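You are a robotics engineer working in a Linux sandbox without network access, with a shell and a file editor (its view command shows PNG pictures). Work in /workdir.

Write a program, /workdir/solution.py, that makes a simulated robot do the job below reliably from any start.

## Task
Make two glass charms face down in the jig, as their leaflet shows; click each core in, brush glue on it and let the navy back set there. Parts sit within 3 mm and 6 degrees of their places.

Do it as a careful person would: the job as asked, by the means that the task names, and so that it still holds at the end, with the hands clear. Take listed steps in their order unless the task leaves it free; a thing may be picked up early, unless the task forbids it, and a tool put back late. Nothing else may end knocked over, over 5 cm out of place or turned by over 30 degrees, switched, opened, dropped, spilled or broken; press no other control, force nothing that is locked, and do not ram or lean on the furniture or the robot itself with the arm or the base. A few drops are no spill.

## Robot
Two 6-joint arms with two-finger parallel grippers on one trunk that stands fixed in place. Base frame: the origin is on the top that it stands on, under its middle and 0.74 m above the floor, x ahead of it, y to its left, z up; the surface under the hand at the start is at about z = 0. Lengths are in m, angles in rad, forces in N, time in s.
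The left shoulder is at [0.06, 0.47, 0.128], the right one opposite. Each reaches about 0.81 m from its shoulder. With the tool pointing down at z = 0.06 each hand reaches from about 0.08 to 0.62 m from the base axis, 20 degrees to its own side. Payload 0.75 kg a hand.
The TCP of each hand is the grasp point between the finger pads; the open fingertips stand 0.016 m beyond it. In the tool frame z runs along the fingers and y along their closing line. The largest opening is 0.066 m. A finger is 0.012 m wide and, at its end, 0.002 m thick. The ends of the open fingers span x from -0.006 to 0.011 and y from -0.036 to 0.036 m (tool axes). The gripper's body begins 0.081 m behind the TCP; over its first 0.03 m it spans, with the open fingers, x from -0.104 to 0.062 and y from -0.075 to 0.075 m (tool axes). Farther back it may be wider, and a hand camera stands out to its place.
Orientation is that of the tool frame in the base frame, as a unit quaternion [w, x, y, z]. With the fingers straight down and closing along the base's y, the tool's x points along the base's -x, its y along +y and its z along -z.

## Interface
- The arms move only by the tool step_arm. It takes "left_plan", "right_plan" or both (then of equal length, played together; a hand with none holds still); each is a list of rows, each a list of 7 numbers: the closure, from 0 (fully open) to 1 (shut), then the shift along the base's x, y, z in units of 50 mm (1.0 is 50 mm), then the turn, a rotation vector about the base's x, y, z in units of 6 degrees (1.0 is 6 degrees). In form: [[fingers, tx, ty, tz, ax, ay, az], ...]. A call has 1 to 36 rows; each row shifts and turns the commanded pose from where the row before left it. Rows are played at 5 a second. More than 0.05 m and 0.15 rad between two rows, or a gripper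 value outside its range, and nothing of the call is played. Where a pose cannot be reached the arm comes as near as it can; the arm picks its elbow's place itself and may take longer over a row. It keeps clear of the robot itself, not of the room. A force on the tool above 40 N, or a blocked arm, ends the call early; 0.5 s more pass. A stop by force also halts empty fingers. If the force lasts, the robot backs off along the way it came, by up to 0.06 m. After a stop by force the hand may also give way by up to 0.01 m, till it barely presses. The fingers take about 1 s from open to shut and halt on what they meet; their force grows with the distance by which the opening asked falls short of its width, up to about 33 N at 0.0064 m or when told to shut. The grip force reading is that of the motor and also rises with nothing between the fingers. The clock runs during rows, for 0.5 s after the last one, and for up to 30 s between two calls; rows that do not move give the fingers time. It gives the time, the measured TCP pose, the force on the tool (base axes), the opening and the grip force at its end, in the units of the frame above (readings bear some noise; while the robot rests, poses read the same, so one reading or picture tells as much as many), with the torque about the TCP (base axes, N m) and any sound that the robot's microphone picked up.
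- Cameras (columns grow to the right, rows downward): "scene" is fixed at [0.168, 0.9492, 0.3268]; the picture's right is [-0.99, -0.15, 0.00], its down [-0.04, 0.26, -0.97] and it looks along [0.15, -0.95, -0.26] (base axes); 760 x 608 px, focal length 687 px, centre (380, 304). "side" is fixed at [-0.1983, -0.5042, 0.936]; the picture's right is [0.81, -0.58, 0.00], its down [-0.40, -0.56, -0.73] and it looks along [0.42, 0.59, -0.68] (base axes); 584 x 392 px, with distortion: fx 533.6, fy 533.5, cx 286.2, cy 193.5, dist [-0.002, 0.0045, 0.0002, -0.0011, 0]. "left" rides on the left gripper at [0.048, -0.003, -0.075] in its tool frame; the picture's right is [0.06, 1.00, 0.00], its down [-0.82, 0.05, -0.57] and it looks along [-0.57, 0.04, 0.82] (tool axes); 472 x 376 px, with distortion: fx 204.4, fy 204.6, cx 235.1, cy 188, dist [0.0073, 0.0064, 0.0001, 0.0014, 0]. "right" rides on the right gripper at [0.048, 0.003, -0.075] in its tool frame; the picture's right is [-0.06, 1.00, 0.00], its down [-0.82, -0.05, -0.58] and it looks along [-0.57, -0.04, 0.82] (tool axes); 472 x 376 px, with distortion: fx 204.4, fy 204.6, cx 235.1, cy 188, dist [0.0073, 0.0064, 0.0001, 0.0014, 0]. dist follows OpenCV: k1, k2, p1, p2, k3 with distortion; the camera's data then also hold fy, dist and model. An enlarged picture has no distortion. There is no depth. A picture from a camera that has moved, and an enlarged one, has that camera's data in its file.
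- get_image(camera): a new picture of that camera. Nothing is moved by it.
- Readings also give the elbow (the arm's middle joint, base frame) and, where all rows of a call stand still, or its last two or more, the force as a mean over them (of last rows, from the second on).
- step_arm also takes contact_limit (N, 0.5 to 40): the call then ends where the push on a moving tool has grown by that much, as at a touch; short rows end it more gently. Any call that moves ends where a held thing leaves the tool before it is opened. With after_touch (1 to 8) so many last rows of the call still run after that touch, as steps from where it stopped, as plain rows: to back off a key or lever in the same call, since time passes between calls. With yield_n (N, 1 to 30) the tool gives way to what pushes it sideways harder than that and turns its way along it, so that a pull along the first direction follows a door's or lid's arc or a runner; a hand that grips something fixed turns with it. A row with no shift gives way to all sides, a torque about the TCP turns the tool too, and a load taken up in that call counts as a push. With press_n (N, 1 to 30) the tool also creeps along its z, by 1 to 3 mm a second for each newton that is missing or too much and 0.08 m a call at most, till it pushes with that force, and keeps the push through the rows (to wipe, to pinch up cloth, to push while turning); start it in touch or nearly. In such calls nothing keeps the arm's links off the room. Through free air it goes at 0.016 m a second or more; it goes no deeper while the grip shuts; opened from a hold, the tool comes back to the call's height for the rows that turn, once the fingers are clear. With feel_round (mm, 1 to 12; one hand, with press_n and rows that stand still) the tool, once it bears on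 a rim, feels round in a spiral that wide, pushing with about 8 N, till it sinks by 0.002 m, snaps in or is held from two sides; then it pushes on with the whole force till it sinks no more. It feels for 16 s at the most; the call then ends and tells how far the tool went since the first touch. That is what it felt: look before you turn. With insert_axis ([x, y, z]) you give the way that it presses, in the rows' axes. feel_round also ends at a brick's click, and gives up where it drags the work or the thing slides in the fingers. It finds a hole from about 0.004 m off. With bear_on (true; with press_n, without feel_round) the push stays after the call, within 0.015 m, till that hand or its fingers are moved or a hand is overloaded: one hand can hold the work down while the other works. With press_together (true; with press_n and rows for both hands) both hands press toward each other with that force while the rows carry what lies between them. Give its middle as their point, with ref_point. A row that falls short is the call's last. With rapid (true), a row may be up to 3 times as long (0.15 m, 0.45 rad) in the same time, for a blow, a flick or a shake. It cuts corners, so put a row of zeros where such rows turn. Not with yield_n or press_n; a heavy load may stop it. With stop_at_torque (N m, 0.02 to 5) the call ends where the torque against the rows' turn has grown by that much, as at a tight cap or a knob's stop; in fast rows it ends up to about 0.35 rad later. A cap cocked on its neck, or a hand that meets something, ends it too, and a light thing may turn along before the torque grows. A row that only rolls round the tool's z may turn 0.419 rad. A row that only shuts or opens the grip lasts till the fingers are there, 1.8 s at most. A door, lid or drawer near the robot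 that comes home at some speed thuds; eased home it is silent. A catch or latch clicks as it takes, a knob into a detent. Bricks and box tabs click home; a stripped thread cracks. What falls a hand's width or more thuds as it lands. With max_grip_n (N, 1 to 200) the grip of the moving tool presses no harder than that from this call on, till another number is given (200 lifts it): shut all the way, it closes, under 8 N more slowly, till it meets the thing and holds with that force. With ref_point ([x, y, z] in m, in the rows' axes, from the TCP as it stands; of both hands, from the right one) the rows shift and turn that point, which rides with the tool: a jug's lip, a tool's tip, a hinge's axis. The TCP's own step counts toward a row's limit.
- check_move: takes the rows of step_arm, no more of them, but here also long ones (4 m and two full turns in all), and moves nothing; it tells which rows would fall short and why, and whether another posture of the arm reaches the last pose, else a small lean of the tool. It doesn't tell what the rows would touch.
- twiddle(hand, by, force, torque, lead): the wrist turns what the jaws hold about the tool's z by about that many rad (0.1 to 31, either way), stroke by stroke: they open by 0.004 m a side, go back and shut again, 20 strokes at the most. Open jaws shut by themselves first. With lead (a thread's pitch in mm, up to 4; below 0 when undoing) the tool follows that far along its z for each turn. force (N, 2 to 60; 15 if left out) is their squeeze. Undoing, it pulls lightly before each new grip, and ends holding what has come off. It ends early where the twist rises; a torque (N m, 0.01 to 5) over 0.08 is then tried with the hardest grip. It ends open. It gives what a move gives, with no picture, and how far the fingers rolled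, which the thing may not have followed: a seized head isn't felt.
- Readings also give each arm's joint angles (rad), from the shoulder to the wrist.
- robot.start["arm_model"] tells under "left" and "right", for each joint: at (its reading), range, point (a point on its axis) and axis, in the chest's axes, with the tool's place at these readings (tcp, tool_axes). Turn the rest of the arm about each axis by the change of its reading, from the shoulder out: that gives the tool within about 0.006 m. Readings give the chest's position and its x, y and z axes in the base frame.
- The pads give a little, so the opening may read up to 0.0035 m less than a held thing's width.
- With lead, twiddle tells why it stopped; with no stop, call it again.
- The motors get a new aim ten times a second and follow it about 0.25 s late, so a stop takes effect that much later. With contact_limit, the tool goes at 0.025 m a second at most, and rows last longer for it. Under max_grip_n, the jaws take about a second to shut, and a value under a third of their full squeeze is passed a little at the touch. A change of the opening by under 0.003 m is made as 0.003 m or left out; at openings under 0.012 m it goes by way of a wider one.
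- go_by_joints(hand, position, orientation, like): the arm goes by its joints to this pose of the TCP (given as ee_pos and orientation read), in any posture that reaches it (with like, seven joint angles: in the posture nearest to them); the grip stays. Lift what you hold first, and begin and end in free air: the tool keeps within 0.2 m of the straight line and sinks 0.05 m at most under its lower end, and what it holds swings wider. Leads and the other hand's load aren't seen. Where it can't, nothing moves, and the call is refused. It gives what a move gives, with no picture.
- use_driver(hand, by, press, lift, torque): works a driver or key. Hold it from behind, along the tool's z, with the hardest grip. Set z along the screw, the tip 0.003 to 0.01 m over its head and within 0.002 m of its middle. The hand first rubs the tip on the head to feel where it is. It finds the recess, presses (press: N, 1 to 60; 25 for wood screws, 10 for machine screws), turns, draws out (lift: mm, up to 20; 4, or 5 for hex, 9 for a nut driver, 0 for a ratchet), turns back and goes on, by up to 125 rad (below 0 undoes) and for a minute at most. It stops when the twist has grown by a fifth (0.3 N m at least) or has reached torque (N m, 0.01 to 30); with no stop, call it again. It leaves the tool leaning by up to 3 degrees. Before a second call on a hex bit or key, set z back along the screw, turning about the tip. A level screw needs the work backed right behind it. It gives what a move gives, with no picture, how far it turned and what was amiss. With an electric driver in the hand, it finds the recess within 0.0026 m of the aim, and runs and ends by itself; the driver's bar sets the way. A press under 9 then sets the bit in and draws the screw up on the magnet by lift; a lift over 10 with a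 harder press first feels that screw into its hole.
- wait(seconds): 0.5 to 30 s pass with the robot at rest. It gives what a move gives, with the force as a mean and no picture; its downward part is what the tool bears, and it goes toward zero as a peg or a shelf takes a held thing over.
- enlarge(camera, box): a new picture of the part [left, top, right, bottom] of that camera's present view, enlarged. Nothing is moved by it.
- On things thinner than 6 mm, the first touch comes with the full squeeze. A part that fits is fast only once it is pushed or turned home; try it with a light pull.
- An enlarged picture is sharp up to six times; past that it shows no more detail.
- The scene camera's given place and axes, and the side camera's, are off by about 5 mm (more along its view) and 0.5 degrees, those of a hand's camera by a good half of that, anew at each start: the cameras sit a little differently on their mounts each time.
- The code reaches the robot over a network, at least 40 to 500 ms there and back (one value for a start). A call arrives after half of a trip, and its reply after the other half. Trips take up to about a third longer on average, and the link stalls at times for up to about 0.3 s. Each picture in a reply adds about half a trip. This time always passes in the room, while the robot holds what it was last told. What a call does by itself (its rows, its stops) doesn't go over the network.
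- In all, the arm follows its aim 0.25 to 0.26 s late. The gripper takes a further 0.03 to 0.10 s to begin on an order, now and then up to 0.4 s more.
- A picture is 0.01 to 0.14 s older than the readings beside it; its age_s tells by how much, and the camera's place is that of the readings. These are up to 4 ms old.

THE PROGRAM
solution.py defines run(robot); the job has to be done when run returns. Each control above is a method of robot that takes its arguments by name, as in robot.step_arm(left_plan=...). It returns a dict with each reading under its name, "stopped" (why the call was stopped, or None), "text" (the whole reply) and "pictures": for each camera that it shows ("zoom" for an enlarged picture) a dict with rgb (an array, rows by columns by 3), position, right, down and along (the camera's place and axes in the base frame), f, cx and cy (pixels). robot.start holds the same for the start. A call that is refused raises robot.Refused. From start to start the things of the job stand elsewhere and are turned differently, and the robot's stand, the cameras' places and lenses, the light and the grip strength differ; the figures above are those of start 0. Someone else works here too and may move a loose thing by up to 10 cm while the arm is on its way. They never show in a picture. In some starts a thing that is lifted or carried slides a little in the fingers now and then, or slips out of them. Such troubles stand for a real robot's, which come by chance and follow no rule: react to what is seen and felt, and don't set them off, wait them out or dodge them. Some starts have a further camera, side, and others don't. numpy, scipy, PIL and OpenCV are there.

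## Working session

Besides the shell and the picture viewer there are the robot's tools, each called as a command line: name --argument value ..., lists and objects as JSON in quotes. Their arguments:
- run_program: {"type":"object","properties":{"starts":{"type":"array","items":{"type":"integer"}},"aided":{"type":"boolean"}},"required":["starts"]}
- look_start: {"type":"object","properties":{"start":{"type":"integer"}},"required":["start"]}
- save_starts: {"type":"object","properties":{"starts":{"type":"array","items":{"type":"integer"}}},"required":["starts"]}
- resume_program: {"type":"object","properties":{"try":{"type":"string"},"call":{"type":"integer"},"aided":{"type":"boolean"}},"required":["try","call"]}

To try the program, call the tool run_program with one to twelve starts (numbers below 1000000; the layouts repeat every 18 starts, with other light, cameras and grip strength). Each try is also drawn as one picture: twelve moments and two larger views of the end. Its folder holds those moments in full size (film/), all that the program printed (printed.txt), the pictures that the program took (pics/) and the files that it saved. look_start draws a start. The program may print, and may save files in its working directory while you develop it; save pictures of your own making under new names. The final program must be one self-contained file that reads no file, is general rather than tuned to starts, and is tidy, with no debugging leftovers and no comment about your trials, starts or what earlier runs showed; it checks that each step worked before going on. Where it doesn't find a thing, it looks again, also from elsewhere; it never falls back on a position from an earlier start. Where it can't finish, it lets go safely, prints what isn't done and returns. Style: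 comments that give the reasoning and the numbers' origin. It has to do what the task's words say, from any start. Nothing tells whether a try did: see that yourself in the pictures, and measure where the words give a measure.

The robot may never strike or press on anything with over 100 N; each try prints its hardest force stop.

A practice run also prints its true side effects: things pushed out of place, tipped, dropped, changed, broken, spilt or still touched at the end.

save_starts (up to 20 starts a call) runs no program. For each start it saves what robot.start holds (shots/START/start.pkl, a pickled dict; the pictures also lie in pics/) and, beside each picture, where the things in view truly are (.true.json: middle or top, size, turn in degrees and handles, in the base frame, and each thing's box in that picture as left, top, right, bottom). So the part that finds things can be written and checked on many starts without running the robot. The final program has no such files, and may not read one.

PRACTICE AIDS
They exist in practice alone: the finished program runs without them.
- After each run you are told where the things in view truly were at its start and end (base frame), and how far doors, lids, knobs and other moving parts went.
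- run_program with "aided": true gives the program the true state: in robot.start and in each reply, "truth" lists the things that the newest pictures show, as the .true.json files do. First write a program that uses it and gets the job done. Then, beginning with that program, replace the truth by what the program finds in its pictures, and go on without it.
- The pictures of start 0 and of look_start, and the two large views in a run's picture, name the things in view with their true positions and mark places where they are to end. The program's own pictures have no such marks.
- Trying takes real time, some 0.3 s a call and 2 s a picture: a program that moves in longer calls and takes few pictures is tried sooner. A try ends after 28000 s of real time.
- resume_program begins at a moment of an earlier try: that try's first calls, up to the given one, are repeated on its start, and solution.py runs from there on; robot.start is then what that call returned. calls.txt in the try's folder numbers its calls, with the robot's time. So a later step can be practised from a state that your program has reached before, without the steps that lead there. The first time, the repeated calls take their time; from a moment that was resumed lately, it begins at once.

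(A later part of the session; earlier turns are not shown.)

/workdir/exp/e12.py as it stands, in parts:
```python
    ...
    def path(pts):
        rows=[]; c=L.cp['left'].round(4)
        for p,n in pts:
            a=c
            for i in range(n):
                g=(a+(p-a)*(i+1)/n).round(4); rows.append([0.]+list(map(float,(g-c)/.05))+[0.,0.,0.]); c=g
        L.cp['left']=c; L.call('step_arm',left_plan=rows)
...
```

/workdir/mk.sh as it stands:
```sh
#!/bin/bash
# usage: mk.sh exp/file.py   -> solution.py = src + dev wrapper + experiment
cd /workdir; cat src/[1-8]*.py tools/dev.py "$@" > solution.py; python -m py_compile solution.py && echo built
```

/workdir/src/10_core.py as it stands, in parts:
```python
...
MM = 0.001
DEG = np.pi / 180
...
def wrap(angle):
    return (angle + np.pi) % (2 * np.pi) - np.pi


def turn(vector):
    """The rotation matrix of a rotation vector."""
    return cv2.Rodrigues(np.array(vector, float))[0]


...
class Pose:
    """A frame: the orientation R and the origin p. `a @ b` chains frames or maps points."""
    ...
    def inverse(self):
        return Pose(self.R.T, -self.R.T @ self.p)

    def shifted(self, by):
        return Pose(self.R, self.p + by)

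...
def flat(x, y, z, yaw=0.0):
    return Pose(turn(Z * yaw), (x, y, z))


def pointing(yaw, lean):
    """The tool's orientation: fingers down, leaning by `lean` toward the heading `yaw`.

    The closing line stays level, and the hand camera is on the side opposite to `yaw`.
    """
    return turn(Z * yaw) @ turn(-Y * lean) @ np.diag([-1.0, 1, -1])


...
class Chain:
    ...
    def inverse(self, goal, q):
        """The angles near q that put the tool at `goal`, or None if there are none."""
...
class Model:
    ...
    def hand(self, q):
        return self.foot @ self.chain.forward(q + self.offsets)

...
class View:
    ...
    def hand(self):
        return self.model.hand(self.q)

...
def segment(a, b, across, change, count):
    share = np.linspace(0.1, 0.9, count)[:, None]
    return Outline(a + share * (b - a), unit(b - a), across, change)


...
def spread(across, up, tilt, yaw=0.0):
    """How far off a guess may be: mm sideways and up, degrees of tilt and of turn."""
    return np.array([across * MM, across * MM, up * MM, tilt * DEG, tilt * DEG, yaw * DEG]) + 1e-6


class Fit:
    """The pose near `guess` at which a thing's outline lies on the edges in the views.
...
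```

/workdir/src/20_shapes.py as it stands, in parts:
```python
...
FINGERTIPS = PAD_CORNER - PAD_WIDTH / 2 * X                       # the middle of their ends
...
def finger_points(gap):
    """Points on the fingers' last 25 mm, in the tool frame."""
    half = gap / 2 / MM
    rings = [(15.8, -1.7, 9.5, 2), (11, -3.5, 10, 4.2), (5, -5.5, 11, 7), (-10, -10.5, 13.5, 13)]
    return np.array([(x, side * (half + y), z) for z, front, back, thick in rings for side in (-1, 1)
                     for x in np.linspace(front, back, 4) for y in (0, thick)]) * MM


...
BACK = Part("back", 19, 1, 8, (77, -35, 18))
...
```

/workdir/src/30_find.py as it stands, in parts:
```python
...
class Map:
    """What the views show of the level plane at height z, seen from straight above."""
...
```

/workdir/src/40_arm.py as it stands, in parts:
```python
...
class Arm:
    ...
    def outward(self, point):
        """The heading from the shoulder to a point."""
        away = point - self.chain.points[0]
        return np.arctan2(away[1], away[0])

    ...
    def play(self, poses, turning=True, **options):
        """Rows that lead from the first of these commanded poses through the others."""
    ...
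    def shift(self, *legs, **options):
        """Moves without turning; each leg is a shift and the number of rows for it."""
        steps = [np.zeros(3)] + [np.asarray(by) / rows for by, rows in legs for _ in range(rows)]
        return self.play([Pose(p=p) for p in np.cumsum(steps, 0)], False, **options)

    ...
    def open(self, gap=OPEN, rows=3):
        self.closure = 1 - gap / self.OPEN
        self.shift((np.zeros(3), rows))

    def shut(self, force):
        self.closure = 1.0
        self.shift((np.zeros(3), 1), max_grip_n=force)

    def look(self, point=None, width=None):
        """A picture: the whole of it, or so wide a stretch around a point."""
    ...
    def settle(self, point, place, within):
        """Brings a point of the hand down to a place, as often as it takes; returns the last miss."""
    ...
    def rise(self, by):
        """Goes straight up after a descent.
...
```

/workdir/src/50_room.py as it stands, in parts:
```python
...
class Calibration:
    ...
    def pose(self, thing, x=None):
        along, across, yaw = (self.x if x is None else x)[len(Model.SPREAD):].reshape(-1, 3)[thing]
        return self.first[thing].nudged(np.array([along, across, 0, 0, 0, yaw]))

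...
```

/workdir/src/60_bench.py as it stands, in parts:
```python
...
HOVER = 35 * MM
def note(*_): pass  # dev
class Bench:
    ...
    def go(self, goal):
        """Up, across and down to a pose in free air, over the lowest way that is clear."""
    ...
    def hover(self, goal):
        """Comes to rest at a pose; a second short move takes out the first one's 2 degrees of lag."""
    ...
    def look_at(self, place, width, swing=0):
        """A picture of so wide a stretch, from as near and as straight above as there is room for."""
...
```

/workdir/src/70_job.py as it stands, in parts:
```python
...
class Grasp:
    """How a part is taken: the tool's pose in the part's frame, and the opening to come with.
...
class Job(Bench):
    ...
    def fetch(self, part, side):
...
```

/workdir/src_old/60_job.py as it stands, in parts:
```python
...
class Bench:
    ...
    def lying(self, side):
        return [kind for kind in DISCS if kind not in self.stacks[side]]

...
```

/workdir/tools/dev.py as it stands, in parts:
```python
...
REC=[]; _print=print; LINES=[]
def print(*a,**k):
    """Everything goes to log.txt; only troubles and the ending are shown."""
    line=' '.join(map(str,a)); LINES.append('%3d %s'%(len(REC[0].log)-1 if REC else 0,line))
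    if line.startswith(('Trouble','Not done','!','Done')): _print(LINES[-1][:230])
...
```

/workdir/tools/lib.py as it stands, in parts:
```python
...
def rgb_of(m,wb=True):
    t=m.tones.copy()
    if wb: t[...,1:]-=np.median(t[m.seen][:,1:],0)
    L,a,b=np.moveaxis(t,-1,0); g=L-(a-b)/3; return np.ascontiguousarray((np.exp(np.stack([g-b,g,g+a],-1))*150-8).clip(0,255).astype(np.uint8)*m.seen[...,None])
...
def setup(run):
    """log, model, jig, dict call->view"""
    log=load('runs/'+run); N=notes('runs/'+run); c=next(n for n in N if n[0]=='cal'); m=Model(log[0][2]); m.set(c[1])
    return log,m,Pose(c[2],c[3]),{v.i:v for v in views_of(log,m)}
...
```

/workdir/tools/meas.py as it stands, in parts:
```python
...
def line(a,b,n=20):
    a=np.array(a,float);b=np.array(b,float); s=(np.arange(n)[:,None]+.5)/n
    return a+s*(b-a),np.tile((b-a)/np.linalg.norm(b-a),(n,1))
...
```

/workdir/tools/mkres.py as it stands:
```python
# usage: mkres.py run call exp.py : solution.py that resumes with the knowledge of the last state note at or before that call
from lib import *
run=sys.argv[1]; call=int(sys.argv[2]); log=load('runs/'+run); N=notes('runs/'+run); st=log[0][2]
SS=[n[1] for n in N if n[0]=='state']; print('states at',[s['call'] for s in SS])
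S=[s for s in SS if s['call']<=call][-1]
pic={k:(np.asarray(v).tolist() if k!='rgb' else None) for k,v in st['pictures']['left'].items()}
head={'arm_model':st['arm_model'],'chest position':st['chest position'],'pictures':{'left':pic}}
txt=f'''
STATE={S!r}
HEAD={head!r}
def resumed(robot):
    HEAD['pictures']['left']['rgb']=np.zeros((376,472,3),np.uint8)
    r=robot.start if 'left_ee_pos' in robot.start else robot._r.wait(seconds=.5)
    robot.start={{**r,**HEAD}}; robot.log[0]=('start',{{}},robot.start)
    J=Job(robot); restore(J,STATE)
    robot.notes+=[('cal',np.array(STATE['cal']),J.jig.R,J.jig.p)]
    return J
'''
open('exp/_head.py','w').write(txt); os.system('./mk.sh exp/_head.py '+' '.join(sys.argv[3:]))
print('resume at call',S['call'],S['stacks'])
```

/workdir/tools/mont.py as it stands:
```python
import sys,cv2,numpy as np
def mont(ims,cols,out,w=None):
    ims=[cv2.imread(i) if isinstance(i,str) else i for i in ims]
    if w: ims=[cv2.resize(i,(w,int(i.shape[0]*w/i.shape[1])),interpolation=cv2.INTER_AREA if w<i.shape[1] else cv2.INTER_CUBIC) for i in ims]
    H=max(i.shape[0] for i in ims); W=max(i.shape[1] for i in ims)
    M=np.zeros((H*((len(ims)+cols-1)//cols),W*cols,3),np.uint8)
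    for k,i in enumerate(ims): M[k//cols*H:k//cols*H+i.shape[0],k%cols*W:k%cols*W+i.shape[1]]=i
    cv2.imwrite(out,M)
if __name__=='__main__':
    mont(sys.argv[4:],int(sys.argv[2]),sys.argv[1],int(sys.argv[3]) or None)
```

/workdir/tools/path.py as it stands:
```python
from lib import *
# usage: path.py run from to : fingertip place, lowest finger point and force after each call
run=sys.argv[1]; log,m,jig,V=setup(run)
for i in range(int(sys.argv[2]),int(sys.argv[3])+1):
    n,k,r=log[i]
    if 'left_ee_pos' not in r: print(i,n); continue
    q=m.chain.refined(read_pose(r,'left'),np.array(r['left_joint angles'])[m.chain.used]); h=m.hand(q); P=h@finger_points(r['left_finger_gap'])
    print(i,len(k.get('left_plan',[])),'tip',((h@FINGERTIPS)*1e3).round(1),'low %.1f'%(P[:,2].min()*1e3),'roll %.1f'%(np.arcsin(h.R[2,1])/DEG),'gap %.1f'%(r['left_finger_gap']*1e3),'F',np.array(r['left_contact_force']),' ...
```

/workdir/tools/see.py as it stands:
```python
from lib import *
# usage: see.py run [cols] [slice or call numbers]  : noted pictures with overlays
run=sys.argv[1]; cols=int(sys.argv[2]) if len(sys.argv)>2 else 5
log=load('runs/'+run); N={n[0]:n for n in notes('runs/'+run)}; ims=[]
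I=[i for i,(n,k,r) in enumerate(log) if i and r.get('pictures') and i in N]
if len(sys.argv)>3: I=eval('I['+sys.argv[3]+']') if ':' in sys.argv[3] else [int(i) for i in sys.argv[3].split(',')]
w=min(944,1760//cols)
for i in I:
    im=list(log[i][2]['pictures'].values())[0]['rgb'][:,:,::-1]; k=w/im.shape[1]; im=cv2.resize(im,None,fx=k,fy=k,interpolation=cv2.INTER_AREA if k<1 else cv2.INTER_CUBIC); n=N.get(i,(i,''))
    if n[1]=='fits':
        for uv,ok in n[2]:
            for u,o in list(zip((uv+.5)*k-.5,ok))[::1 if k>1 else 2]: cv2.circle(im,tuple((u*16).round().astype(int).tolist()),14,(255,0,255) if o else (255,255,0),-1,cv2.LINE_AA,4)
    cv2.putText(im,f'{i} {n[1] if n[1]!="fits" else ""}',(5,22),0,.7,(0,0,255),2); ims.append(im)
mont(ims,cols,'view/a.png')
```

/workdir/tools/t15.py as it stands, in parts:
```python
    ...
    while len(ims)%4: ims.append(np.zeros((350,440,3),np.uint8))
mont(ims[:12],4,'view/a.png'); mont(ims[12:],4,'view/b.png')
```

View /workdir/runs/034_start11/film/10_1052s.png

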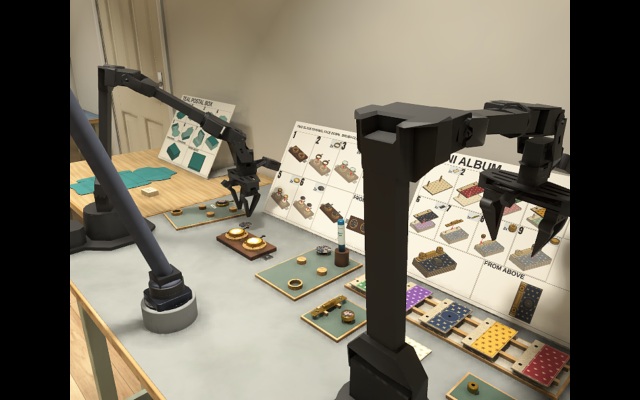

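View /workdir/shots/11/pics/000_side.png

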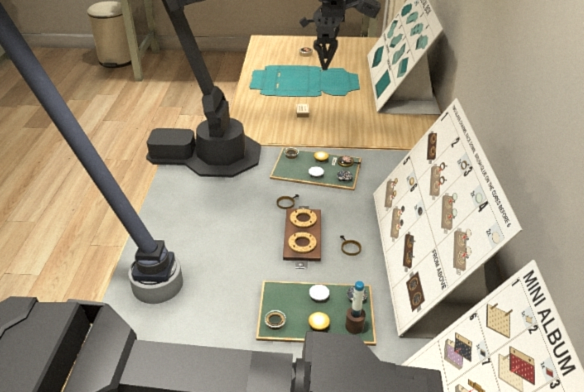

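```bash
cd /workdir && cat > exp/f4.py <<'E'
def experiment(robot):
    J=resumed(robot); arm=J.arm; J.held=None; part=BACK; key=(BACK,1); arm.closure=0
    guess=flat(.3675,.2635,0,-7*DEG); J.lying[key]=guess
    def st(): return '(%.1f g%.1f f%.0f)'%((arm.hand@finger_points(arm.gap))[:,2].min()*1e3,arm.gap*1e3,arm.reply['left_contact_force'][2])
    def tr():
        arm.look(arm.hand@FINGERTIPS,.08); note('pic')
        T=[t for t in REC[0].log[-1][2].get('truth',[]) if 'navy' in t['name']]
        return ' '.join('T(%.1f,%.1f,%.1f y%d t%.1f)'%(*(np.array(t['centre'])*1e3),t['yaw'],t['tilt']) for t in T)+' tip(%.1f,%.1f)'%tuple((arm.hand@FINGERTIPS)[:2]*1e3)
    def pinch(guess):
        grasp=Grasp(part,arm.outward(guess.p)-guess.yaw+20*DEG,0,1*MM,47*MM)
        arm.open(rows=2); J.hover((guess@grasp.tool).shifted(HOVER*Z)); view=arm.look(guess.p,.1)
        fit=Fit([view],part.outline,guess,spread(7,.7,.3)); note('fits',fit); guess=fit.pose
        arm.open(grasp.gap,1)
        arm.settle(grasp.point,flat(*fit.pose.p[:2],2*MM,guess.yaw)@grasp.tool@grasp.point,np.array([1,1,.8])*MM)
        arm.shift((np.zeros(3),10),press_n=2); arm.shut(4); print('! pinched',st(),tr())
        return guess
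    guess=pinch(guess)
    x=arm.hand.R[:,0]*[1,1,0]
    try:
        arm.shift((15*MM*x,10),press_n=2); print('! dragged x',st(),tr())
        arm.shift((-20*MM*x,10),press_n=2); print('! dragged back',st(),tr())
        y=arm.hand.R[:,1]
        p=arm.hand@FINGERTIPS
        for k in range(2):
            arm.play([Pose(turn(y*a),p-turn(y*a)@p)@arm.hand for a in np.linspace(0,-8*DEG,8)],press_n=2); print('! pitched',st(),tr())
    except Trouble as e: print('! ',e,st(),tr())
    guess=flat(*(arm.hand@FINGERTIPS)[:2],0,guess.yaw)
    arm.open(rows=1); arm.rise(HOVER)
    guess=pinch(guess)
    x=arm.hand.R[:,0]*[1,1,0]; p=arm.hand@(FINGERTIPS+19*MM*Y)
    try:
        for k in range(3):
            arm.play([Pose(turn(x*a),p-turn(x*a)@p)@arm.hand for a in np.linspace(0,-3*DEG,6)]); print('! rolled %.1f'%(np.arcsin(arm.hand.R[2,1])/DEG),st(),tr())
    except Trouble as e: print('! ',e,st(),tr())
    arm.open(rows=1); arm.rise(HOVER)
E
python tools/mkres.py 032_start11 400 exp/f4.py
```

```text
built
states at [38, 38, 67, 96, 118, 147, 172, 194, 216, 224, 249, 257, 289, 312, 321, 332]
resume at call 332 {1: 4, -1: 4}
```

resume_program --try "032_start11" --call 356 --aided true

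```text
start 11: the program ran to its end; ended at 930 s after 33 calls; force stops 1, the hardest at 55 N; side effects: none; picture: runs/036_start11/film.png
truly, at the start (base frame, m): brass bezel middle [0.248, 0.277, 0.004], turned -47.0 degrees; glass cabochon middle [0.247, 0.465, 0.018], turned -100.0 degrees; picture disc middle [0.313, 0.382, 0.019], turned -100.0 degrees; navy card back middle [0.383, 0.369, 0.019], turned -100.0 degrees; brass bezel middle [0.385, 0.131, 0.004], turned 32.0 degrees; glass cabochon middle [0.241, -0.089, 0.018], turned -90.0 degrees; picture disc middle [0.321, -0.02, 0.019], turned -90.0 degrees; navy card back middle [0.393, -0.02, 0.019], turned -90.0 degrees; inked core middle [0.325, 0.451, 0.02], turned -100.0 degrees; inked core middle [0.321, -0.09, 0.02], turned -90.0 degrees; album page middle [0.375, -0.463, 0.017], turned -90.0 degrees; album page middle [0.375, -0.551, 0.017], turned -90.0 degrees; album front cover middle [0.375, -0.375, 0.018], turned -90.0 degrees; album leaflet middle [0.559, -0.375, 0.133], turned -90.0 degrees; page board middle [0.375, -0.375, 0.008], turned -90.0 degrees; nut board middle [0.245, -0.525, 0.004], turned -90.0 degrees
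truly, at the end (base frame, m): brass bezel middle [0.294, 0.2, 0.024], turned -88.0 degrees; navy card back middle [0.373, 0.263, 0.001], turned -96.0 degrees; brass bezel middle [0.295, 0.123, 0.024], turned -78.0 degrees; navy card back middle [0.394, -0.019, 0.019], turned -90.0 degrees; inked core middle [0.285, 0.2, 0.026], turned -91.0 degrees; inked core middle [0.285, 0.121, 0.026], turned -86.0 degrees; left layer board middle [0.314, 0.417, 0.009], turned -100.0 degrees; sample charm middle [0.398, 0.437, 0.014], turned -100.0 degrees; album page middle [0.375, -0.463, 0.017], turned -90.0 degrees; album page middle [0.375, -0.551, 0.017], turned -90.0 degrees; album front cover middle [0.375, -0.375, 0.018], turned -90.0 degrees; album leaflet middle [0.559, -0.375, 0.133], turned -90.0 degrees; page board middle [0.375, -0.375, 0.008], turned -90.0 degrees; nut board middle [0.245, -0.525, 0.004], turned -90.0 degrees; charm leaflet middle [0.554, 0.107, 0.133], turned -88.0 degrees; album page middle [0.375, -0.287, 0.017], turned -90.0 degrees
 11 ! pinched (0.0 g37.2 f3) T(359.0,268.0,1.0 y-94 t0.0) T(394.0,-19.0,19.0 y-90 t0.0) tip(368.8,264.6)
 13 !  the held thing has left the fingers (-0.0 g29.4 f1) T(366.0,265.0,1.0 y-95 t0.0) T(394.0,-19.0,19.0 y-90 t0.0) tip(356.4,266.4)
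 25 ! pinched (0.2 g0.0 f5) T(373.0,263.0,1.0 y-96 t0.0) T(394.0,-19.0,19.0 y-90 t0.0) tip(357.8,265.6)
 27 ! rolled 1.9 (0.2 g0.0 f4) T(373.0,263.0,1.0 y-96 t0.0) T(394.0,-19.0,19.0 y-90 t0.0) tip(357.2,265.9)
 29 ! rolled 4.5 (0.2 g0.0 f8) T(373.0,263.0,1.0 y-96 t0.0) T(394.0,-19.0,19.0 y-90 t0.0) tip(357.2,265.9)
 31 ! rolled 7.4 (0.2 g0.0 f10) T(373.0,263.0,1.0 y-96 t0.0) T(394.0,-19.0,19.0 y-90 t0.0) tip(357.3,265.9)
```

```bash
cd /workdir && cat > exp/_t.py <<'E'
def helpers(J):
    arm=J.arm
    def st(): return '(%.1f g%.1f f%.0f)'%((arm.hand@finger_points(arm.gap))[:,2].min()*1e3,arm.gap*1e3,arm.reply['left_contact_force'][2])
    def tr(w=.08,name='navy'):
        arm.look(arm.hand@FINGERTIPS,w); note('pic')
        T=[t for t in REC[0].log[-1][2].get('truth',[]) if name in t['name'] and np.linalg.norm(np.array(t['centre'])-arm.hand.p)<.12]
        return ' '.join('T(%.1f,%.1f,%.1f y%d t%.1f)'%(*(np.array(t['centre'])*1e3),t['yaw'],t['tilt']) for t in T)+' tip(%.1f,%.1f)'%tuple((arm.hand@FINGERTIPS)[:2]*1e3)
    return st,tr
E
cat > exp/f5.py <<'E'
def experiment(robot):
    J=resumed(robot); arm=J.arm; J.held=None; part=BACK; key=(BACK,1); arm.closure=0; st,tr=helpers(J)
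    guess=flat(.3675,.2635,0,-7*DEG); J.lying[key]=guess
    # mat test with the right back
    J.fetch(BACK,-1); place=J.boards[-1]@(np.array([-50,-30,8])*MM)
    tool=Pose(pointing(arm.outward(place),0),place)@Pose(p=-J.held[1].p)
    J.hover(tool.shifted(HOVER*Z)); arm.settle(J.held[1].p,place+4*MM*Z,np.ones(3)*MM); arm.open(47*MM,1); J.held=None
    arm.shift((np.zeros(3),10),press_n=2); arm.shut(4); print('! mat pinched',st(),tr())
    try: arm.rise(HOVER); print('! risen',st(),tr())
    except Trouble as e: print('!',e,st(),tr())
    arm.open(rows=2)
    # drag the left back toward the edge
    R=pointing(arm.outward(guess.p),0); arm.open(18*MM,4)
    J.hover(Pose(R,guess.p+HOVER*Z-R@FINGERTIPS)); arm.settle(FINGERTIPS,guess.p+3*MM*Z,np.ones(3)*MM)
    arm.shift((np.zeros(3),10),press_n=2); print('! on top',st(),tr())
    for goal in ([.3,.29],[.2,.29],[.1,.26],[.02,.24]):
        by=np.r_[goal,0]-(arm.hand@FINGERTIPS)*[1,1,0]; n=int(np.linalg.norm(by)/.004)
        a=wrap(arm.outward(np.r_[goal,0])-arm.outward(arm.hand.p)); p=arm.hand.p
        arm.play([Pose(turn(Z*a*s),p+by*s) for s in np.linspace(0,1,n)],press_n=2); print('! dragged',st(),tr(),arm.reply['stopped'])
    arm.rise(HOVER); arm.look(); note('pic')
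    for y in (.24,):
        J.look_at(np.array([-.05,y,0]),.2); note('pic')
E
python tools/mkres.py 032_start11 400 exp/_t.py exp/f5.py
```

```text
built
states at [38, 38, 67, 96, 118, 147, 172, 194, 216, 224, 249, 257, 289, 312, 321, 332]
resume at call 332 {1: 4, -1: 4}
```

resume_program --try "032_start11" --call 356 --aided true

```text
start 11: the program ran to its end; ended at 899 s after 11 calls; force stops 0; side effects: glass charm back is still touched; picture: runs/037_start11/film.png
truly, at the start (base frame, m): brass bezel middle [0.248, 0.277, 0.004], turned -47.0 degrees; glass cabochon middle [0.247, 0.465, 0.018], turned -100.0 degrees; picture disc middle [0.313, 0.382, 0.019], turned -100.0 degrees; navy card back middle [0.383, 0.369, 0.019], turned -100.0 degrees; brass bezel middle [0.385, 0.131, 0.004], turned 32.0 degrees; glass cabochon middle [0.241, -0.089, 0.018], turned -90.0 degrees; picture disc middle [0.321, -0.02, 0.019], turned -90.0 degrees; navy card back middle [0.393, -0.02, 0.019], turned -90.0 degrees; inked core middle [0.325, 0.451, 0.02], turned -100.0 degrees; inked core middle [0.321, -0.09, 0.02], turned -90.0 degrees; album page middle [0.375, -0.463, 0.017], turned -90.0 degrees; album page middle [0.375, -0.551, 0.017], turned -90.0 degrees; album front cover middle [0.375, -0.375, 0.018], turned -90.0 degrees; album leaflet middle [0.559, -0.375, 0.133], turned -90.0 degrees; page board middle [0.375, -0.375, 0.008], turned -90.0 degrees; nut board middle [0.245, -0.525, 0.004], turned -90.0 degrees
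truly, at the end (base frame, m): brass bezel middle [0.294, 0.2, 0.024], turned -88.0 degrees; navy card back middle [0.359, 0.267, 0.001], turned -97.0 degrees; brass bezel middle [0.295, 0.123, 0.024], turned -78.0 degrees; navy card back middle [0.393, -0.019, 0.053], turned -90.0 degrees; inked core middle [0.285, 0.2, 0.026], turned -91.0 degrees; inked core middle [0.285, 0.121, 0.026], turned -86.0 degrees; brush glue middle [0.385, -0.088, 0.068], turned -84.0 degrees; right layer board middle [0.317, -0.054, 0.022], turned -90.0 degrees; album page middle [0.375, -0.199, 0.017], turned -90.0 degrees; album page middle [0.375, -0.463, 0.017], turned -90.0 degrees; charm leaflet middle [0.554, 0.107, 0.133], turned -88.0 degrees; album page middle [0.375, -0.551, 0.017], turned -90.0 degrees; album front cover middle [0.375, -0.375, 0.018], turned -90.0 degrees; album leaflet middle [0.559, -0.375, 0.133], turned -90.0 degrees; page board middle [0.375, -0.375, 0.008], turned -90.0 degrees; spine strap middle [0.235, -0.199, 0.021], turned -90.0 degrees
 11 ! ); arm.open(47*MM,1); J.held=None
    ~~~~~~~^^^^^^^^^^^^^^^^^^^^^^^
  File "solution.py", line 1101, in hover
    raise Trouble("a place is out of reach")
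<run_path>.Trouble: a place is out of reach
```

```bash
cd /workdir && sed -i 's/\[-50,-30,8\]/[-60,30,8]/' exp/f5.py && python tools/mkres.py 032_start11 400 exp/_t.py exp/f5.py
```

```text
built
states at [38, 38, 67, 96, 118, 147, 172, 194, 216, 224, 249, 257, 289, 312, 321, 332]
resume at call 332 {1: 4, -1: 4}
```

resume_program --try "032_start11" --call 356 --aided true

```text
start 11: the program ran to its end; ended at 984 s after 46 calls; force stops 0; side effects: none; picture: runs/038_start11/film.png
truly, at the start (base frame, m): brass bezel middle [0.248, 0.277, 0.004], turned -47.0 degrees; glass cabochon middle [0.247, 0.465, 0.018], turned -100.0 degrees; picture disc middle [0.313, 0.382, 0.019], turned -100.0 degrees; navy card back middle [0.383, 0.369, 0.019], turned -100.0 degrees; brass bezel middle [0.385, 0.131, 0.004], turned 32.0 degrees; glass cabochon middle [0.241, -0.089, 0.018], turned -90.0 degrees; picture disc middle [0.321, -0.02, 0.019], turned -90.0 degrees; navy card back middle [0.393, -0.02, 0.019], turned -90.0 degrees; inked core middle [0.325, 0.451, 0.02], turned -100.0 degrees; inked core middle [0.321, -0.09, 0.02], turned -90.0 degrees; album page middle [0.375, -0.463, 0.017], turned -90.0 degrees; album page middle [0.375, -0.551, 0.017], turned -90.0 degrees; album front cover middle [0.375, -0.375, 0.018], turned -90.0 degrees; album leaflet middle [0.559, -0.375, 0.133], turned -90.0 degrees; page board middle [0.375, -0.375, 0.008], turned -90.0 degrees; nut board middle [0.245, -0.525, 0.004], turned -90.0 degrees
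truly, at the end (base frame, m): brass bezel middle [0.294, 0.2, 0.024], turned -88.0 degrees; navy card back middle [0.009, 0.245, 0.001], turned -159.0 degrees; brass bezel middle [0.295, 0.123, 0.024], turned -78.0 degrees; navy card back middle [0.252, -0.028, 0.009], turned -76.0 degrees; inked core middle [0.285, 0.2, 0.026], turned -91.0 degrees; inked core middle [0.285, 0.121, 0.026], turned -86.0 degrees; album page middle [0.375, -0.463, 0.017], turned -90.0 degrees; album page middle [0.375, -0.551, 0.017], turned -90.0 degrees; album front cover middle [0.375, -0.375, 0.018], turned -90.0 degrees; album leaflet middle [0.559, -0.375, 0.133], turned -90.0 degrees; page board middle [0.375, -0.375, 0.008], turned -90.0 degrees; nut board middle [0.245, -0.525, 0.004], turned -90.0 degrees; album page middle [0.375, -0.287, 0.017], turned -90.0 degrees; album back cover middle [0.235, -0.375, 0.012], turned -90.0 degrees; album page middle [0.375, -0.199, 0.017], turned -90.0 degrees; flower medallion middle [0.235, -0.249, 0.02], turned -90.0 degrees
 22 ! mat pinched (7.4 g37.4 f6) T(252.0,-28.0,9.0 y-76 t0.0) tip(259.3,-31.0)
 24 ! the held thing has left the fingers (25.2 g8.4 f0) T(252.0,-28.0,9.0 y-76 t0.0) tip(261.4,-29.2)
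 33 ! on top (1.2 g16.8 f6) T(359.0,267.0,1.0 y-97 t0.0) tip(367.1,262.9)
 35 ! dragged (1.0 g17.0 f7) T(297.0,292.0,0.0 y-99 t0.0) tip(304.9,288.4) None
 37 ! dragged (0.9 g17.2 f12) T(190.0,291.0,0.0 y-115 t0.0) tip(198.4,288.0) None
 39 ! dragged (1.0 g17.4 f7) T(86.0,264.0,0.0 y-141 t0.0) tip(93.7,262.7) None
 41 ! dragged (0.8 g17.2 f9) T(11.0,245.0,1.0 y-159 t0.0) tip(17.1,244.8) None
```

```bash
cd /workdir && python tools/see.py 038_start11 3 -3: && python - <<'E'
import sys; sys.path.insert(0,'tools')
from lib import *
log,m,jig,V=setup('038_start11'); vs=[V[i] for i in sorted(V)[-2:]]
M=Map(vs,0,(-.2,.05),(.15,.5),.0005); im=rgb_of(M)
for x in np.arange(-.15,.15,.05): cv2.putText(im,'%d'%round(x*1e3),(5,int((x+.2)/.0005)),0,.5,(0,0,255),1); cv2.line(im,(40,int((x+.2)/.0005)),(70,int((x+.2)/.0005)),(0,0,255))
cv2.imwrite('view/b.png',im)
E
```

```text
(no output)
```

View /workdir/view/a.png

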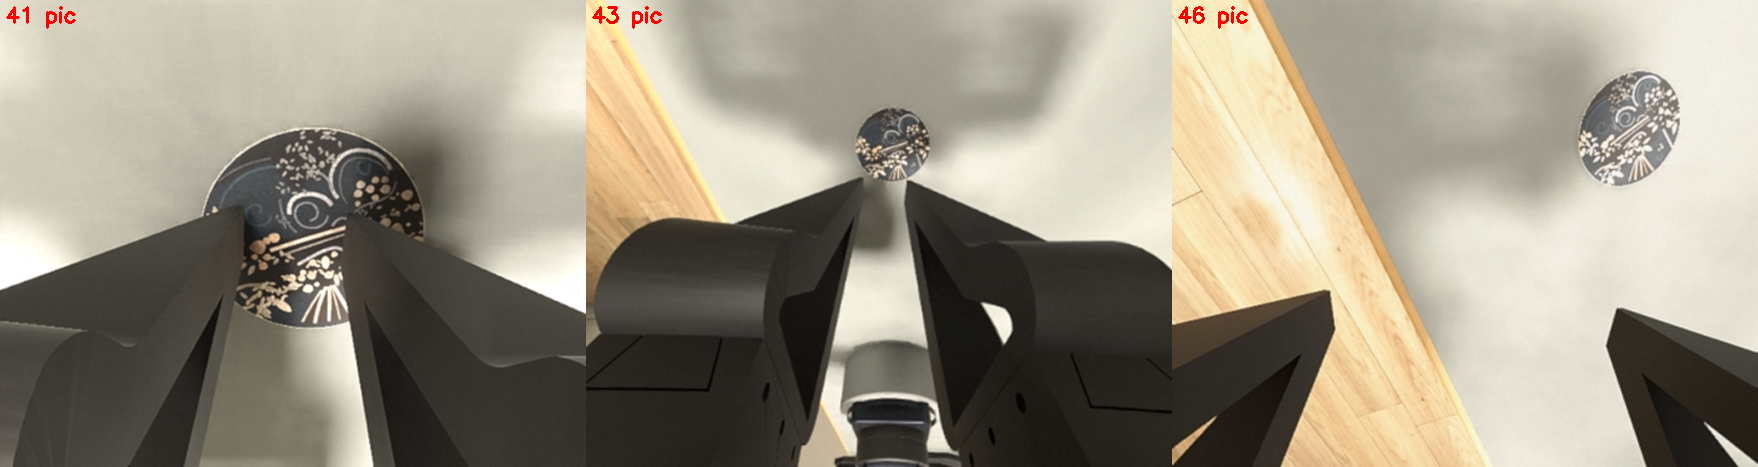

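View /workdir/view/b.png

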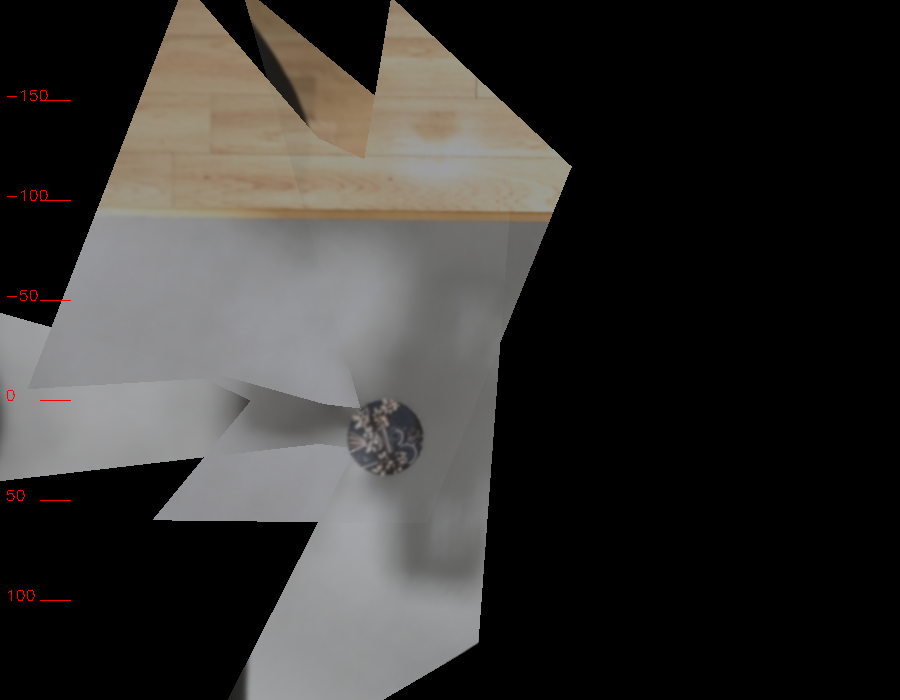

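```bash
cd /workdir && cat > exp/f6.py <<'E'
def edge_outline(eye):
    return segment(np.array([4.5*MM,-.05,0]),np.array([4.5*MM,.05,0]),-X,[.3,0,-1],60)
def experiment(robot):
    J=resumed(robot); arm=J.arm; J.held=None; part=BACK; key=(BACK,1); arm.closure=0; st,tr=helpers(J); J.lying.pop(key,None)
    card=flat(.018,.245,0); edge=flat(-.0955,.245,0)
    R=pointing(np.pi,0)
    def see():
        nonlocal card,edge
        arm.open(rows=2); J.hover(Pose(R,card.p+HOVER*Z-R@FINGERTIPS)); view=arm.look(card.p,.1)
        f=Fit([view],part.outline,card,spread(4,.7,.3)); card=f.pose; note('fits',f)
        e=Fit([view],edge_outline,edge,np.array([4*MM,1e-6,1e-6,1e-6,1e-6,2*DEG]))
        if e.support>.6: edge=e.pose
        print('! card',card.p*1e3,round(f.support,2),'edge',edge.p*1e3,round(edge.yaw/DEG,1),round(e.support,2),'inside',(edge.inverse()@card.p)*1e3)
    def drag(inside):
        arm.open(18*MM,4); back=7*MM*X
        arm.settle(FINGERTIPS,card.p+back+3*MM*Z,np.ones(3)*MM); arm.shift((np.zeros(3),10),press_n=2)
        first=arm.hand@FINGERTIPS; by=(inside-(edge.inverse()@card.p)[0])*edge.R[:,0]
        for _ in range(6):
            left=by-(arm.hand@FINGERTIPS-first)*[1,1,0]
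            if abs(left[0])<.6*MM: break
            arm.shift((left*.8,5+int(np.linalg.norm(left)/.005)),press_n=2)
        card.p+=(arm.hand@FINGERTIPS-first)*[1,1,0]; print('! dragged',st(),tr()); arm.rise(HOVER)
    see(); drag(15*MM); see(); drag(4*MM); see()
    arm.open(47*MM,2); p=edge@((edge.inverse()@card.p)*[0,1,0]+[-6.5*MM,0,-2.5*MM])
    miss=arm.settle(FINGERTIPS,p,np.array([.5,1,1])*MM); print('! at',miss*1e3,st(),tr())
    arm.shut(4); print('! shut',st(),tr())
    arm.rise(HOVER); print('! risen',st(),tr())
    J.go(Pose(pointing(0,0),(.2,.25,.06))); print('! carried',st(),tr())
E
python tools/mkres.py 032_start11 400 exp/_t.py exp/f6.py
```

```text
built
states at [38, 38, 67, 96, 118, 147, 172, 194, 216, 224, 249, 257, 289, 312, 321, 332]
resume at call 332 {1: 4, -1: 4}
```

resume_program --try "038_start11" --call 402 --aided true

```text
start 11: the program ran to its end; ended at 1070 s after 34 calls; force stops 0; side effects: none; picture: runs/039_start11/film.png
truly, at the start (base frame, m): brass bezel middle [0.248, 0.277, 0.004], turned -47.0 degrees; glass cabochon middle [0.247, 0.465, 0.018], turned -100.0 degrees; picture disc middle [0.313, 0.382, 0.019], turned -100.0 degrees; navy card back middle [0.383, 0.369, 0.019], turned -100.0 degrees; brass bezel middle [0.385, 0.131, 0.004], turned 32.0 degrees; glass cabochon middle [0.241, -0.089, 0.018], turned -90.0 degrees; picture disc middle [0.321, -0.02, 0.019], turned -90.0 degrees; navy card back middle [0.393, -0.02, 0.019], turned -90.0 degrees; inked core middle [0.325, 0.451, 0.02], turned -100.0 degrees; inked core middle [0.321, -0.09, 0.02], turned -90.0 degrees; album page middle [0.375, -0.463, 0.017], turned -90.0 degrees; album page middle [0.375, -0.551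, 0.017], turned -90.0 degrees; album front cover middle [0.375, -0.375, 0.018], turned -90.0 degrees; album leaflet middle [0.559, -0.375, 0.133], turned -90.0 degrees; page board middle [0.375, -0.375, 0.008], turned -90.0 degrees; nut board middle [0.245, -0.525, 0.004], turned -90.0 degrees
truly, at the end (base frame, m): brass bezel middle [0.294, 0.2, 0.024], turned -88.0 degrees; navy card back middle [-0.099, 0.245, 0.001], turned -160.0 degrees; brass bezel middle [0.295, 0.123, 0.024], turned -78.0 degrees; navy card back middle [0.252, -0.028, 0.009], turned -76.0 degrees; inked core middle [0.285, 0.2, 0.026], turned -91.0 degrees; inked core middle [0.285, 0.121, 0.026], turned -86.0 degrees; album page middle [0.375, -0.463, 0.017], turned -90.0 degrees; album page middle [0.375, -0.551, 0.017], turned -90.0 degrees; album front cover middle [0.375, -0.375, 0.018], turned -90.0 degrees; album leaflet middle [0.559, -0.375, 0.133], turned -90.0 degrees; page board middle [0.375, -0.375, 0.008], turned -90.0 degrees; nut board middle [0.245, -0.525, 0.004], turned -90.0 degrees; album page middle [0.375, -0.287, 0.017], turned -90.0 degrees; album back cover middle [0.235, -0.375, 0.012], turned -90.0 degrees; album page middle [0.375, -0.199, 0.017], turned -90.0 degrees; flower medallion middle [0.235, -0.249, 0.02], turned -90.0 degrees
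  5 ! card [ 17.66 242.82  -1.48] 0.94 edge [-95.5 245.    0. ] 0.0 0.0 inside [113.16  -2.18  -1.48]
 14 ! dragged (1.3 g18.1 f8) T(-89.0,244.0,0.0 y-160 t0.0) tip(-74.8,242.8)
 19 ! card [-81.61 242.32  -0.88] 0.93 edge [-94.3 245.   -0. ] -0.6 0.62 inside [12.72 -2.54 -0.88]
 26 ! dragged (1.4 g17.8 f4) T(-99.0,245.0,1.0 y-160 t0.0) tip(-82.8,243.8)
 31 ! card [-90.57 243.85  -0.6 ] 0.96 edge [-94.31 245.    -0.  ] -0.7 0.67 inside [ 3.76 -1.11 -0.6 ]
 34 ! S,p,np.array([.5,1,1])*MM); print('! at',miss*1e3,st(),tr())
  File "solution.py", line 900, in settle
    raise Trouble("the hand rests on something")
<run_path>.Trouble: the hand rests on something
```

```bash
cd /workdir && python tools/see.py 039_start11 3 19,26,31 && python tools/path.py 039_start11 31 34
```

```text
31 enlarge
32 2 tip [-93.4 239.9  37.6] low 36.9 roll 1.4 gap 46.6 F [ 0.7 -1.   3.8] q   
33 20 tip [-101.4  243.8    5.4] low 4.7 roll 1.2 gap 46.6 F [ 0.2 -1.5  4.5] q   
34 20 tip [-99.8 242.3   1.5] low 0.7 roll 1.6 gap 47.3 F [ 3.8 -0.1 28.2] q   
```

View /workdir/view/a.png

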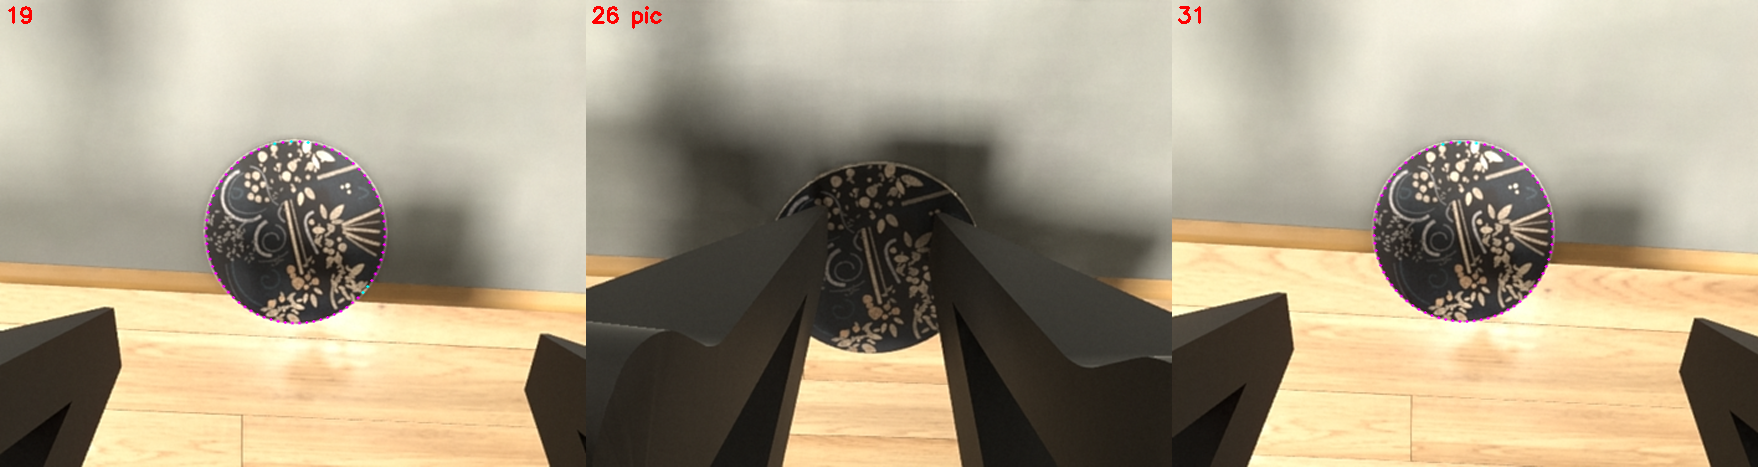

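```bash
cd /workdir && cat > exp/f7.py <<'E'
def experiment(robot):
    J=resumed(robot); arm=J.arm; J.held=None; part=BACK; key=(BACK,1); arm.closure=0; st,tr=helpers(J); J.lying.pop(key,None)
    card=flat(-.0906,.2438,0); edge=flat(-.0943,.245,0)
    arm.open(47*MM,2); p=edge@((edge.inverse()@card.p)*[0,1,0]+[-9.5*MM,0,-3*MM])
    miss=arm.settle(FINGERTIPS,p,np.array([1,1,1])*MM); print('! at',miss*1e3,st(),tr())
    for k in range(3):
        arm.shift((2*MM*X,4)); print('! in',st(),(arm.hand@FINGERTIPS)*1e3,arm.reply['left_contact_force'])
    arm.shut(4); print('! shut',st(),tr())
    arm.rise(HOVER); print('! risen',st(),tr())
    J.go(Pose(pointing(0,0),(.2,.25,.06))); print('! carried',st(),tr())
E
python tools/mkres.py 032_start11 400 exp/_t.py exp/f7.py; tail -8 runs/039_start11/calls.txt | cut -c1-100
```

```text
built
states at [38, 38, 67, 96, 118, 147, 172, 194, 216, 224, 249, 257, 289, 312, 321, 332]
resume at call 332 {1: 4, -1: 4}
429 1051.9 s step_arm
430 1053.5 s step_arm
431 1054.3 s step_arm
432 1058.9 s step_arm
433 1059.0 s enlarge
434 1061.0 s step_arm
435 1065.6 s step_arm
436 1070.2 s step_arm
```

resume_program --try "039_start11" --call 433 --aided true

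```text
start 11: the program ran to its end; ended at 1094 s after 14 calls; force stops 0; side effects: none; picture: runs/040_start11/film.png
truly, at the start (base frame, m): brass bezel middle [0.248, 0.277, 0.004], turned -47.0 degrees; glass cabochon middle [0.247, 0.465, 0.018], turned -100.0 degrees; picture disc middle [0.313, 0.382, 0.019], turned -100.0 degrees; navy card back middle [0.383, 0.369, 0.019], turned -100.0 degrees; brass bezel middle [0.385, 0.131, 0.004], turned 32.0 degrees; glass cabochon middle [0.241, -0.089, 0.018], turned -90.0 degrees; picture disc middle [0.321, -0.02, 0.019], turned -90.0 degrees; navy card back middle [0.393, -0.02, 0.019], turned -90.0 degrees; inked core middle [0.325, 0.451, 0.02], turned -100.0 degrees; inked core middle [0.321, -0.09, 0.02], turned -90.0 degrees; album page middle [0.375, -0.463, 0.017], turned -90.0 degrees; album page middle [0.375, -0.551, 0.017], turned -90.0 degrees; album front cover middle [0.375, -0.375, 0.018], turned -90.0 degrees; album leaflet middle [0.559, -0.375, 0.133], turned -90.0 degrees; page board middle [0.375, -0.375, 0.008], turned -90.0 degrees; nut board middle [0.245, -0.525, 0.004], turned -90.0 degrees
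truly, at the end (base frame, m): brass bezel middle [0.294, 0.2, 0.024], turned -88.0 degrees; navy card back middle [-0.099, 0.245, 0.001], turned -159.0 degrees; brass bezel middle [0.295, 0.123, 0.024], turned -78.0 degrees; navy card back middle [0.252, -0.028, 0.009], turned -76.0 degrees; inked core middle [0.285, 0.2, 0.026], turned -91.0 degrees; inked core middle [0.285, 0.121, 0.026], turned -86.0 degrees; album page middle [0.375, -0.463, 0.017], turned -90.0 degrees; album page middle [0.375, -0.551, 0.017], turned -90.0 degrees; album front cover middle [0.375, -0.375, 0.018], turned -90.0 degrees; album leaflet middle [0.559, -0.375, 0.133], turned -90.0 degrees; page board middle [0.375, -0.375, 0.008], turned -90.0 degrees; left layer board middle [0.314, 0.417, 0.009], turned -100.0 degrees; nut board middle [0.245, -0.525, 0.004], turned -90.0 degrees; album page middle [0.375, -0.287, 0.017], turned -90.0 degrees; album back cover middle [0.235, -0.375, 0.012], turned -90.0 degrees; sample charm middle [0.398, 0.437, 0.014], turned -100.0 degrees
  5 ! at [-0.35  0.57  0.11] (-3.7 g46.6 f6) T(-99.0,245.0,1.0 y-160 t0.0) tip(-103.5,243.2)
  6 ! in (-4.4 g46.6 f4) [-102.64  244.33   -3.83] [-3.1, -2.2, 4.2]
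  7 ! in (-4.7 g46.6 f4) [-101.72  244.33   -4.16] [-5.2, -3.5, 4.3]
  8 ! in (-5.0 g46.4 f6) [-101.73  243.96   -4.43] [-11.9, -5.2, 5.9]
 10 ! shut (-5.2 g44.5 f4) T(-99.0,245.0,1.0 y-160 t0.0) tip(-101.9,244.3)
 12 ! risen (33.7 g17.2 f-8) T(-99.0,245.0,1.0 y-159 t0.0) tip(-95.9,244.2)
 14 ! carried (48.3 g0.0 f-4)  tip(190.5,245.0)
```

```bash
cd /workdir && cat > exp/f7.py <<'E'
def experiment(robot):
    J=resumed(robot); arm=J.arm; J.held=None; part=BACK; key=(BACK,1); arm.closure=0; st,tr=helpers(J); J.lying.pop(key,None)
    card=flat(-.0906,.2438,0); edge=flat(-.0943,.245,0)
    arm.open(47*MM,2); p=edge@((edge.inverse()@card.p)*[0,1,0]+[-9.5*MM,0,-2*MM])
    miss=arm.settle(FINGERTIPS,p,np.array([1,1,1])*MM); print('! at',miss*1e3,st(),tr())
    for k in range(1):
        arm.shift((2*MM*X,4)); print('! in',st(),(arm.hand@FINGERTIPS)*1e3,arm.reply['left_contact_force'])
    arm.shut(4); print('! shut',st(),tr())
    arm.rise(HOVER); print('! risen',st(),tr())
    J.go(Pose(pointing(0,0),(.2,.25,.06))); print('! carried',st(),tr())
E
python tools/mkres.py 032_start11 400 exp/_t.py exp/f7.py
```

```text
built
states at [38, 38, 67, 96, 118, 147, 172, 194, 216, 224, 249, 257, 289, 312, 321, 332]
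resume at call 332 {1: 4, -1: 4}
```

resume_program --try "039_start11" --call 433 --aided true

```text
start 11: the program ran to its end; ended at 1082 s after 11 calls; force stops 0; side effects: glass charm back is still touched; picture: runs/041_start11/film.png
truly, at the start (base frame, m): brass bezel middle [0.248, 0.277, 0.004], turned -47.0 degrees; glass cabochon middle [0.247, 0.465, 0.018], turned -100.0 degrees; picture disc middle [0.313, 0.382, 0.019], turned -100.0 degrees; navy card back middle [0.383, 0.369, 0.019], turned -100.0 degrees; brass bezel middle [0.385, 0.131, 0.004], turned 32.0 degrees; glass cabochon middle [0.241, -0.089, 0.018], turned -90.0 degrees; picture disc middle [0.321, -0.02, 0.019], turned -90.0 degrees; navy card back middle [0.393, -0.02, 0.019], turned -90.0 degrees; inked core middle [0.325, 0.451, 0.02], turned -100.0 degrees; inked core middle [0.321, -0.09, 0.02], turned -90.0 degrees; album page middle [0.375, -0.463, 0.017], turned -90.0 degrees; album page middle [0.375, -0.551, 0.017], turned -90.0 degrees; album front cover middle [0.375, -0.375, 0.018], turned -90.0 degrees; album leaflet middle [0.559, -0.375, 0.133], turned -90.0 degrees; page board middle [0.375, -0.375, 0.008], turned -90.0 degrees; nut board middle [0.245, -0.525, 0.004], turned -90.0 degrees
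truly, at the end (base frame, m): brass bezel middle [0.294, 0.2, 0.024], turned -88.0 degrees; navy card back middle [0.17, 0.247, 0.054], turned 20.0 degrees; brass bezel middle [0.295, 0.123, 0.024], turned -78.0 degrees; navy card back middle [0.252, -0.028, 0.009], turned -76.0 degrees; inked core middle [0.285, 0.2, 0.026], turned -91.0 degrees; inked core middle [0.285, 0.121, 0.026], turned -86.0 degrees; album page middle [0.375, -0.463, 0.017], turned -90.0 degrees; album page middle [0.375, -0.551, 0.017], turned -90.0 degrees; album front cover middle [0.375, -0.375, 0.018], turned -90.0 degrees; album leaflet middle [0.559, -0.375, 0.133], turned -90.0 degrees; page board middle [0.375, -0.375, 0.008], turned -90.0 degrees; left layer board middle [0.314, 0.417, 0.009], turned -100.0 degrees; nut board middle [0.245, -0.525, 0.004], turned -90.0 degrees; album page middle [0.375, -0.287, 0.017], turned -90.0 degrees; album back cover middle [0.235, -0.375, 0.012], turned -90.0 degrees; sample charm middle [0.398, 0.437, 0.014], turned -100.0 degrees
  4 ! at [0.16 0.65 0.5 ] (-3.1 g46.6 f6) T(-99.0,245.0,1.0 y-160 t0.0) tip(-104.0,243.1)
  5 ! in (-3.9 g46.6 f5) [-102.32  243.65   -3.35] [-2.3, -2.6, 4.8]
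  7 ! shut (-4.4 g35.3 f3) T(-99.0,245.0,1.0 y-159 t0.0) tip(-101.8,243.4)
  9 ! risen (33.2 g35.3 f-9) T(-98.0,246.0,38.0 y-159 t0.0) tip(-100.9,244.6)
 11 ! carried (47.6 g35.3 f-2) T(170.0,247.0,54.0 y20 t1.0) tip(190.7,244.4)
```

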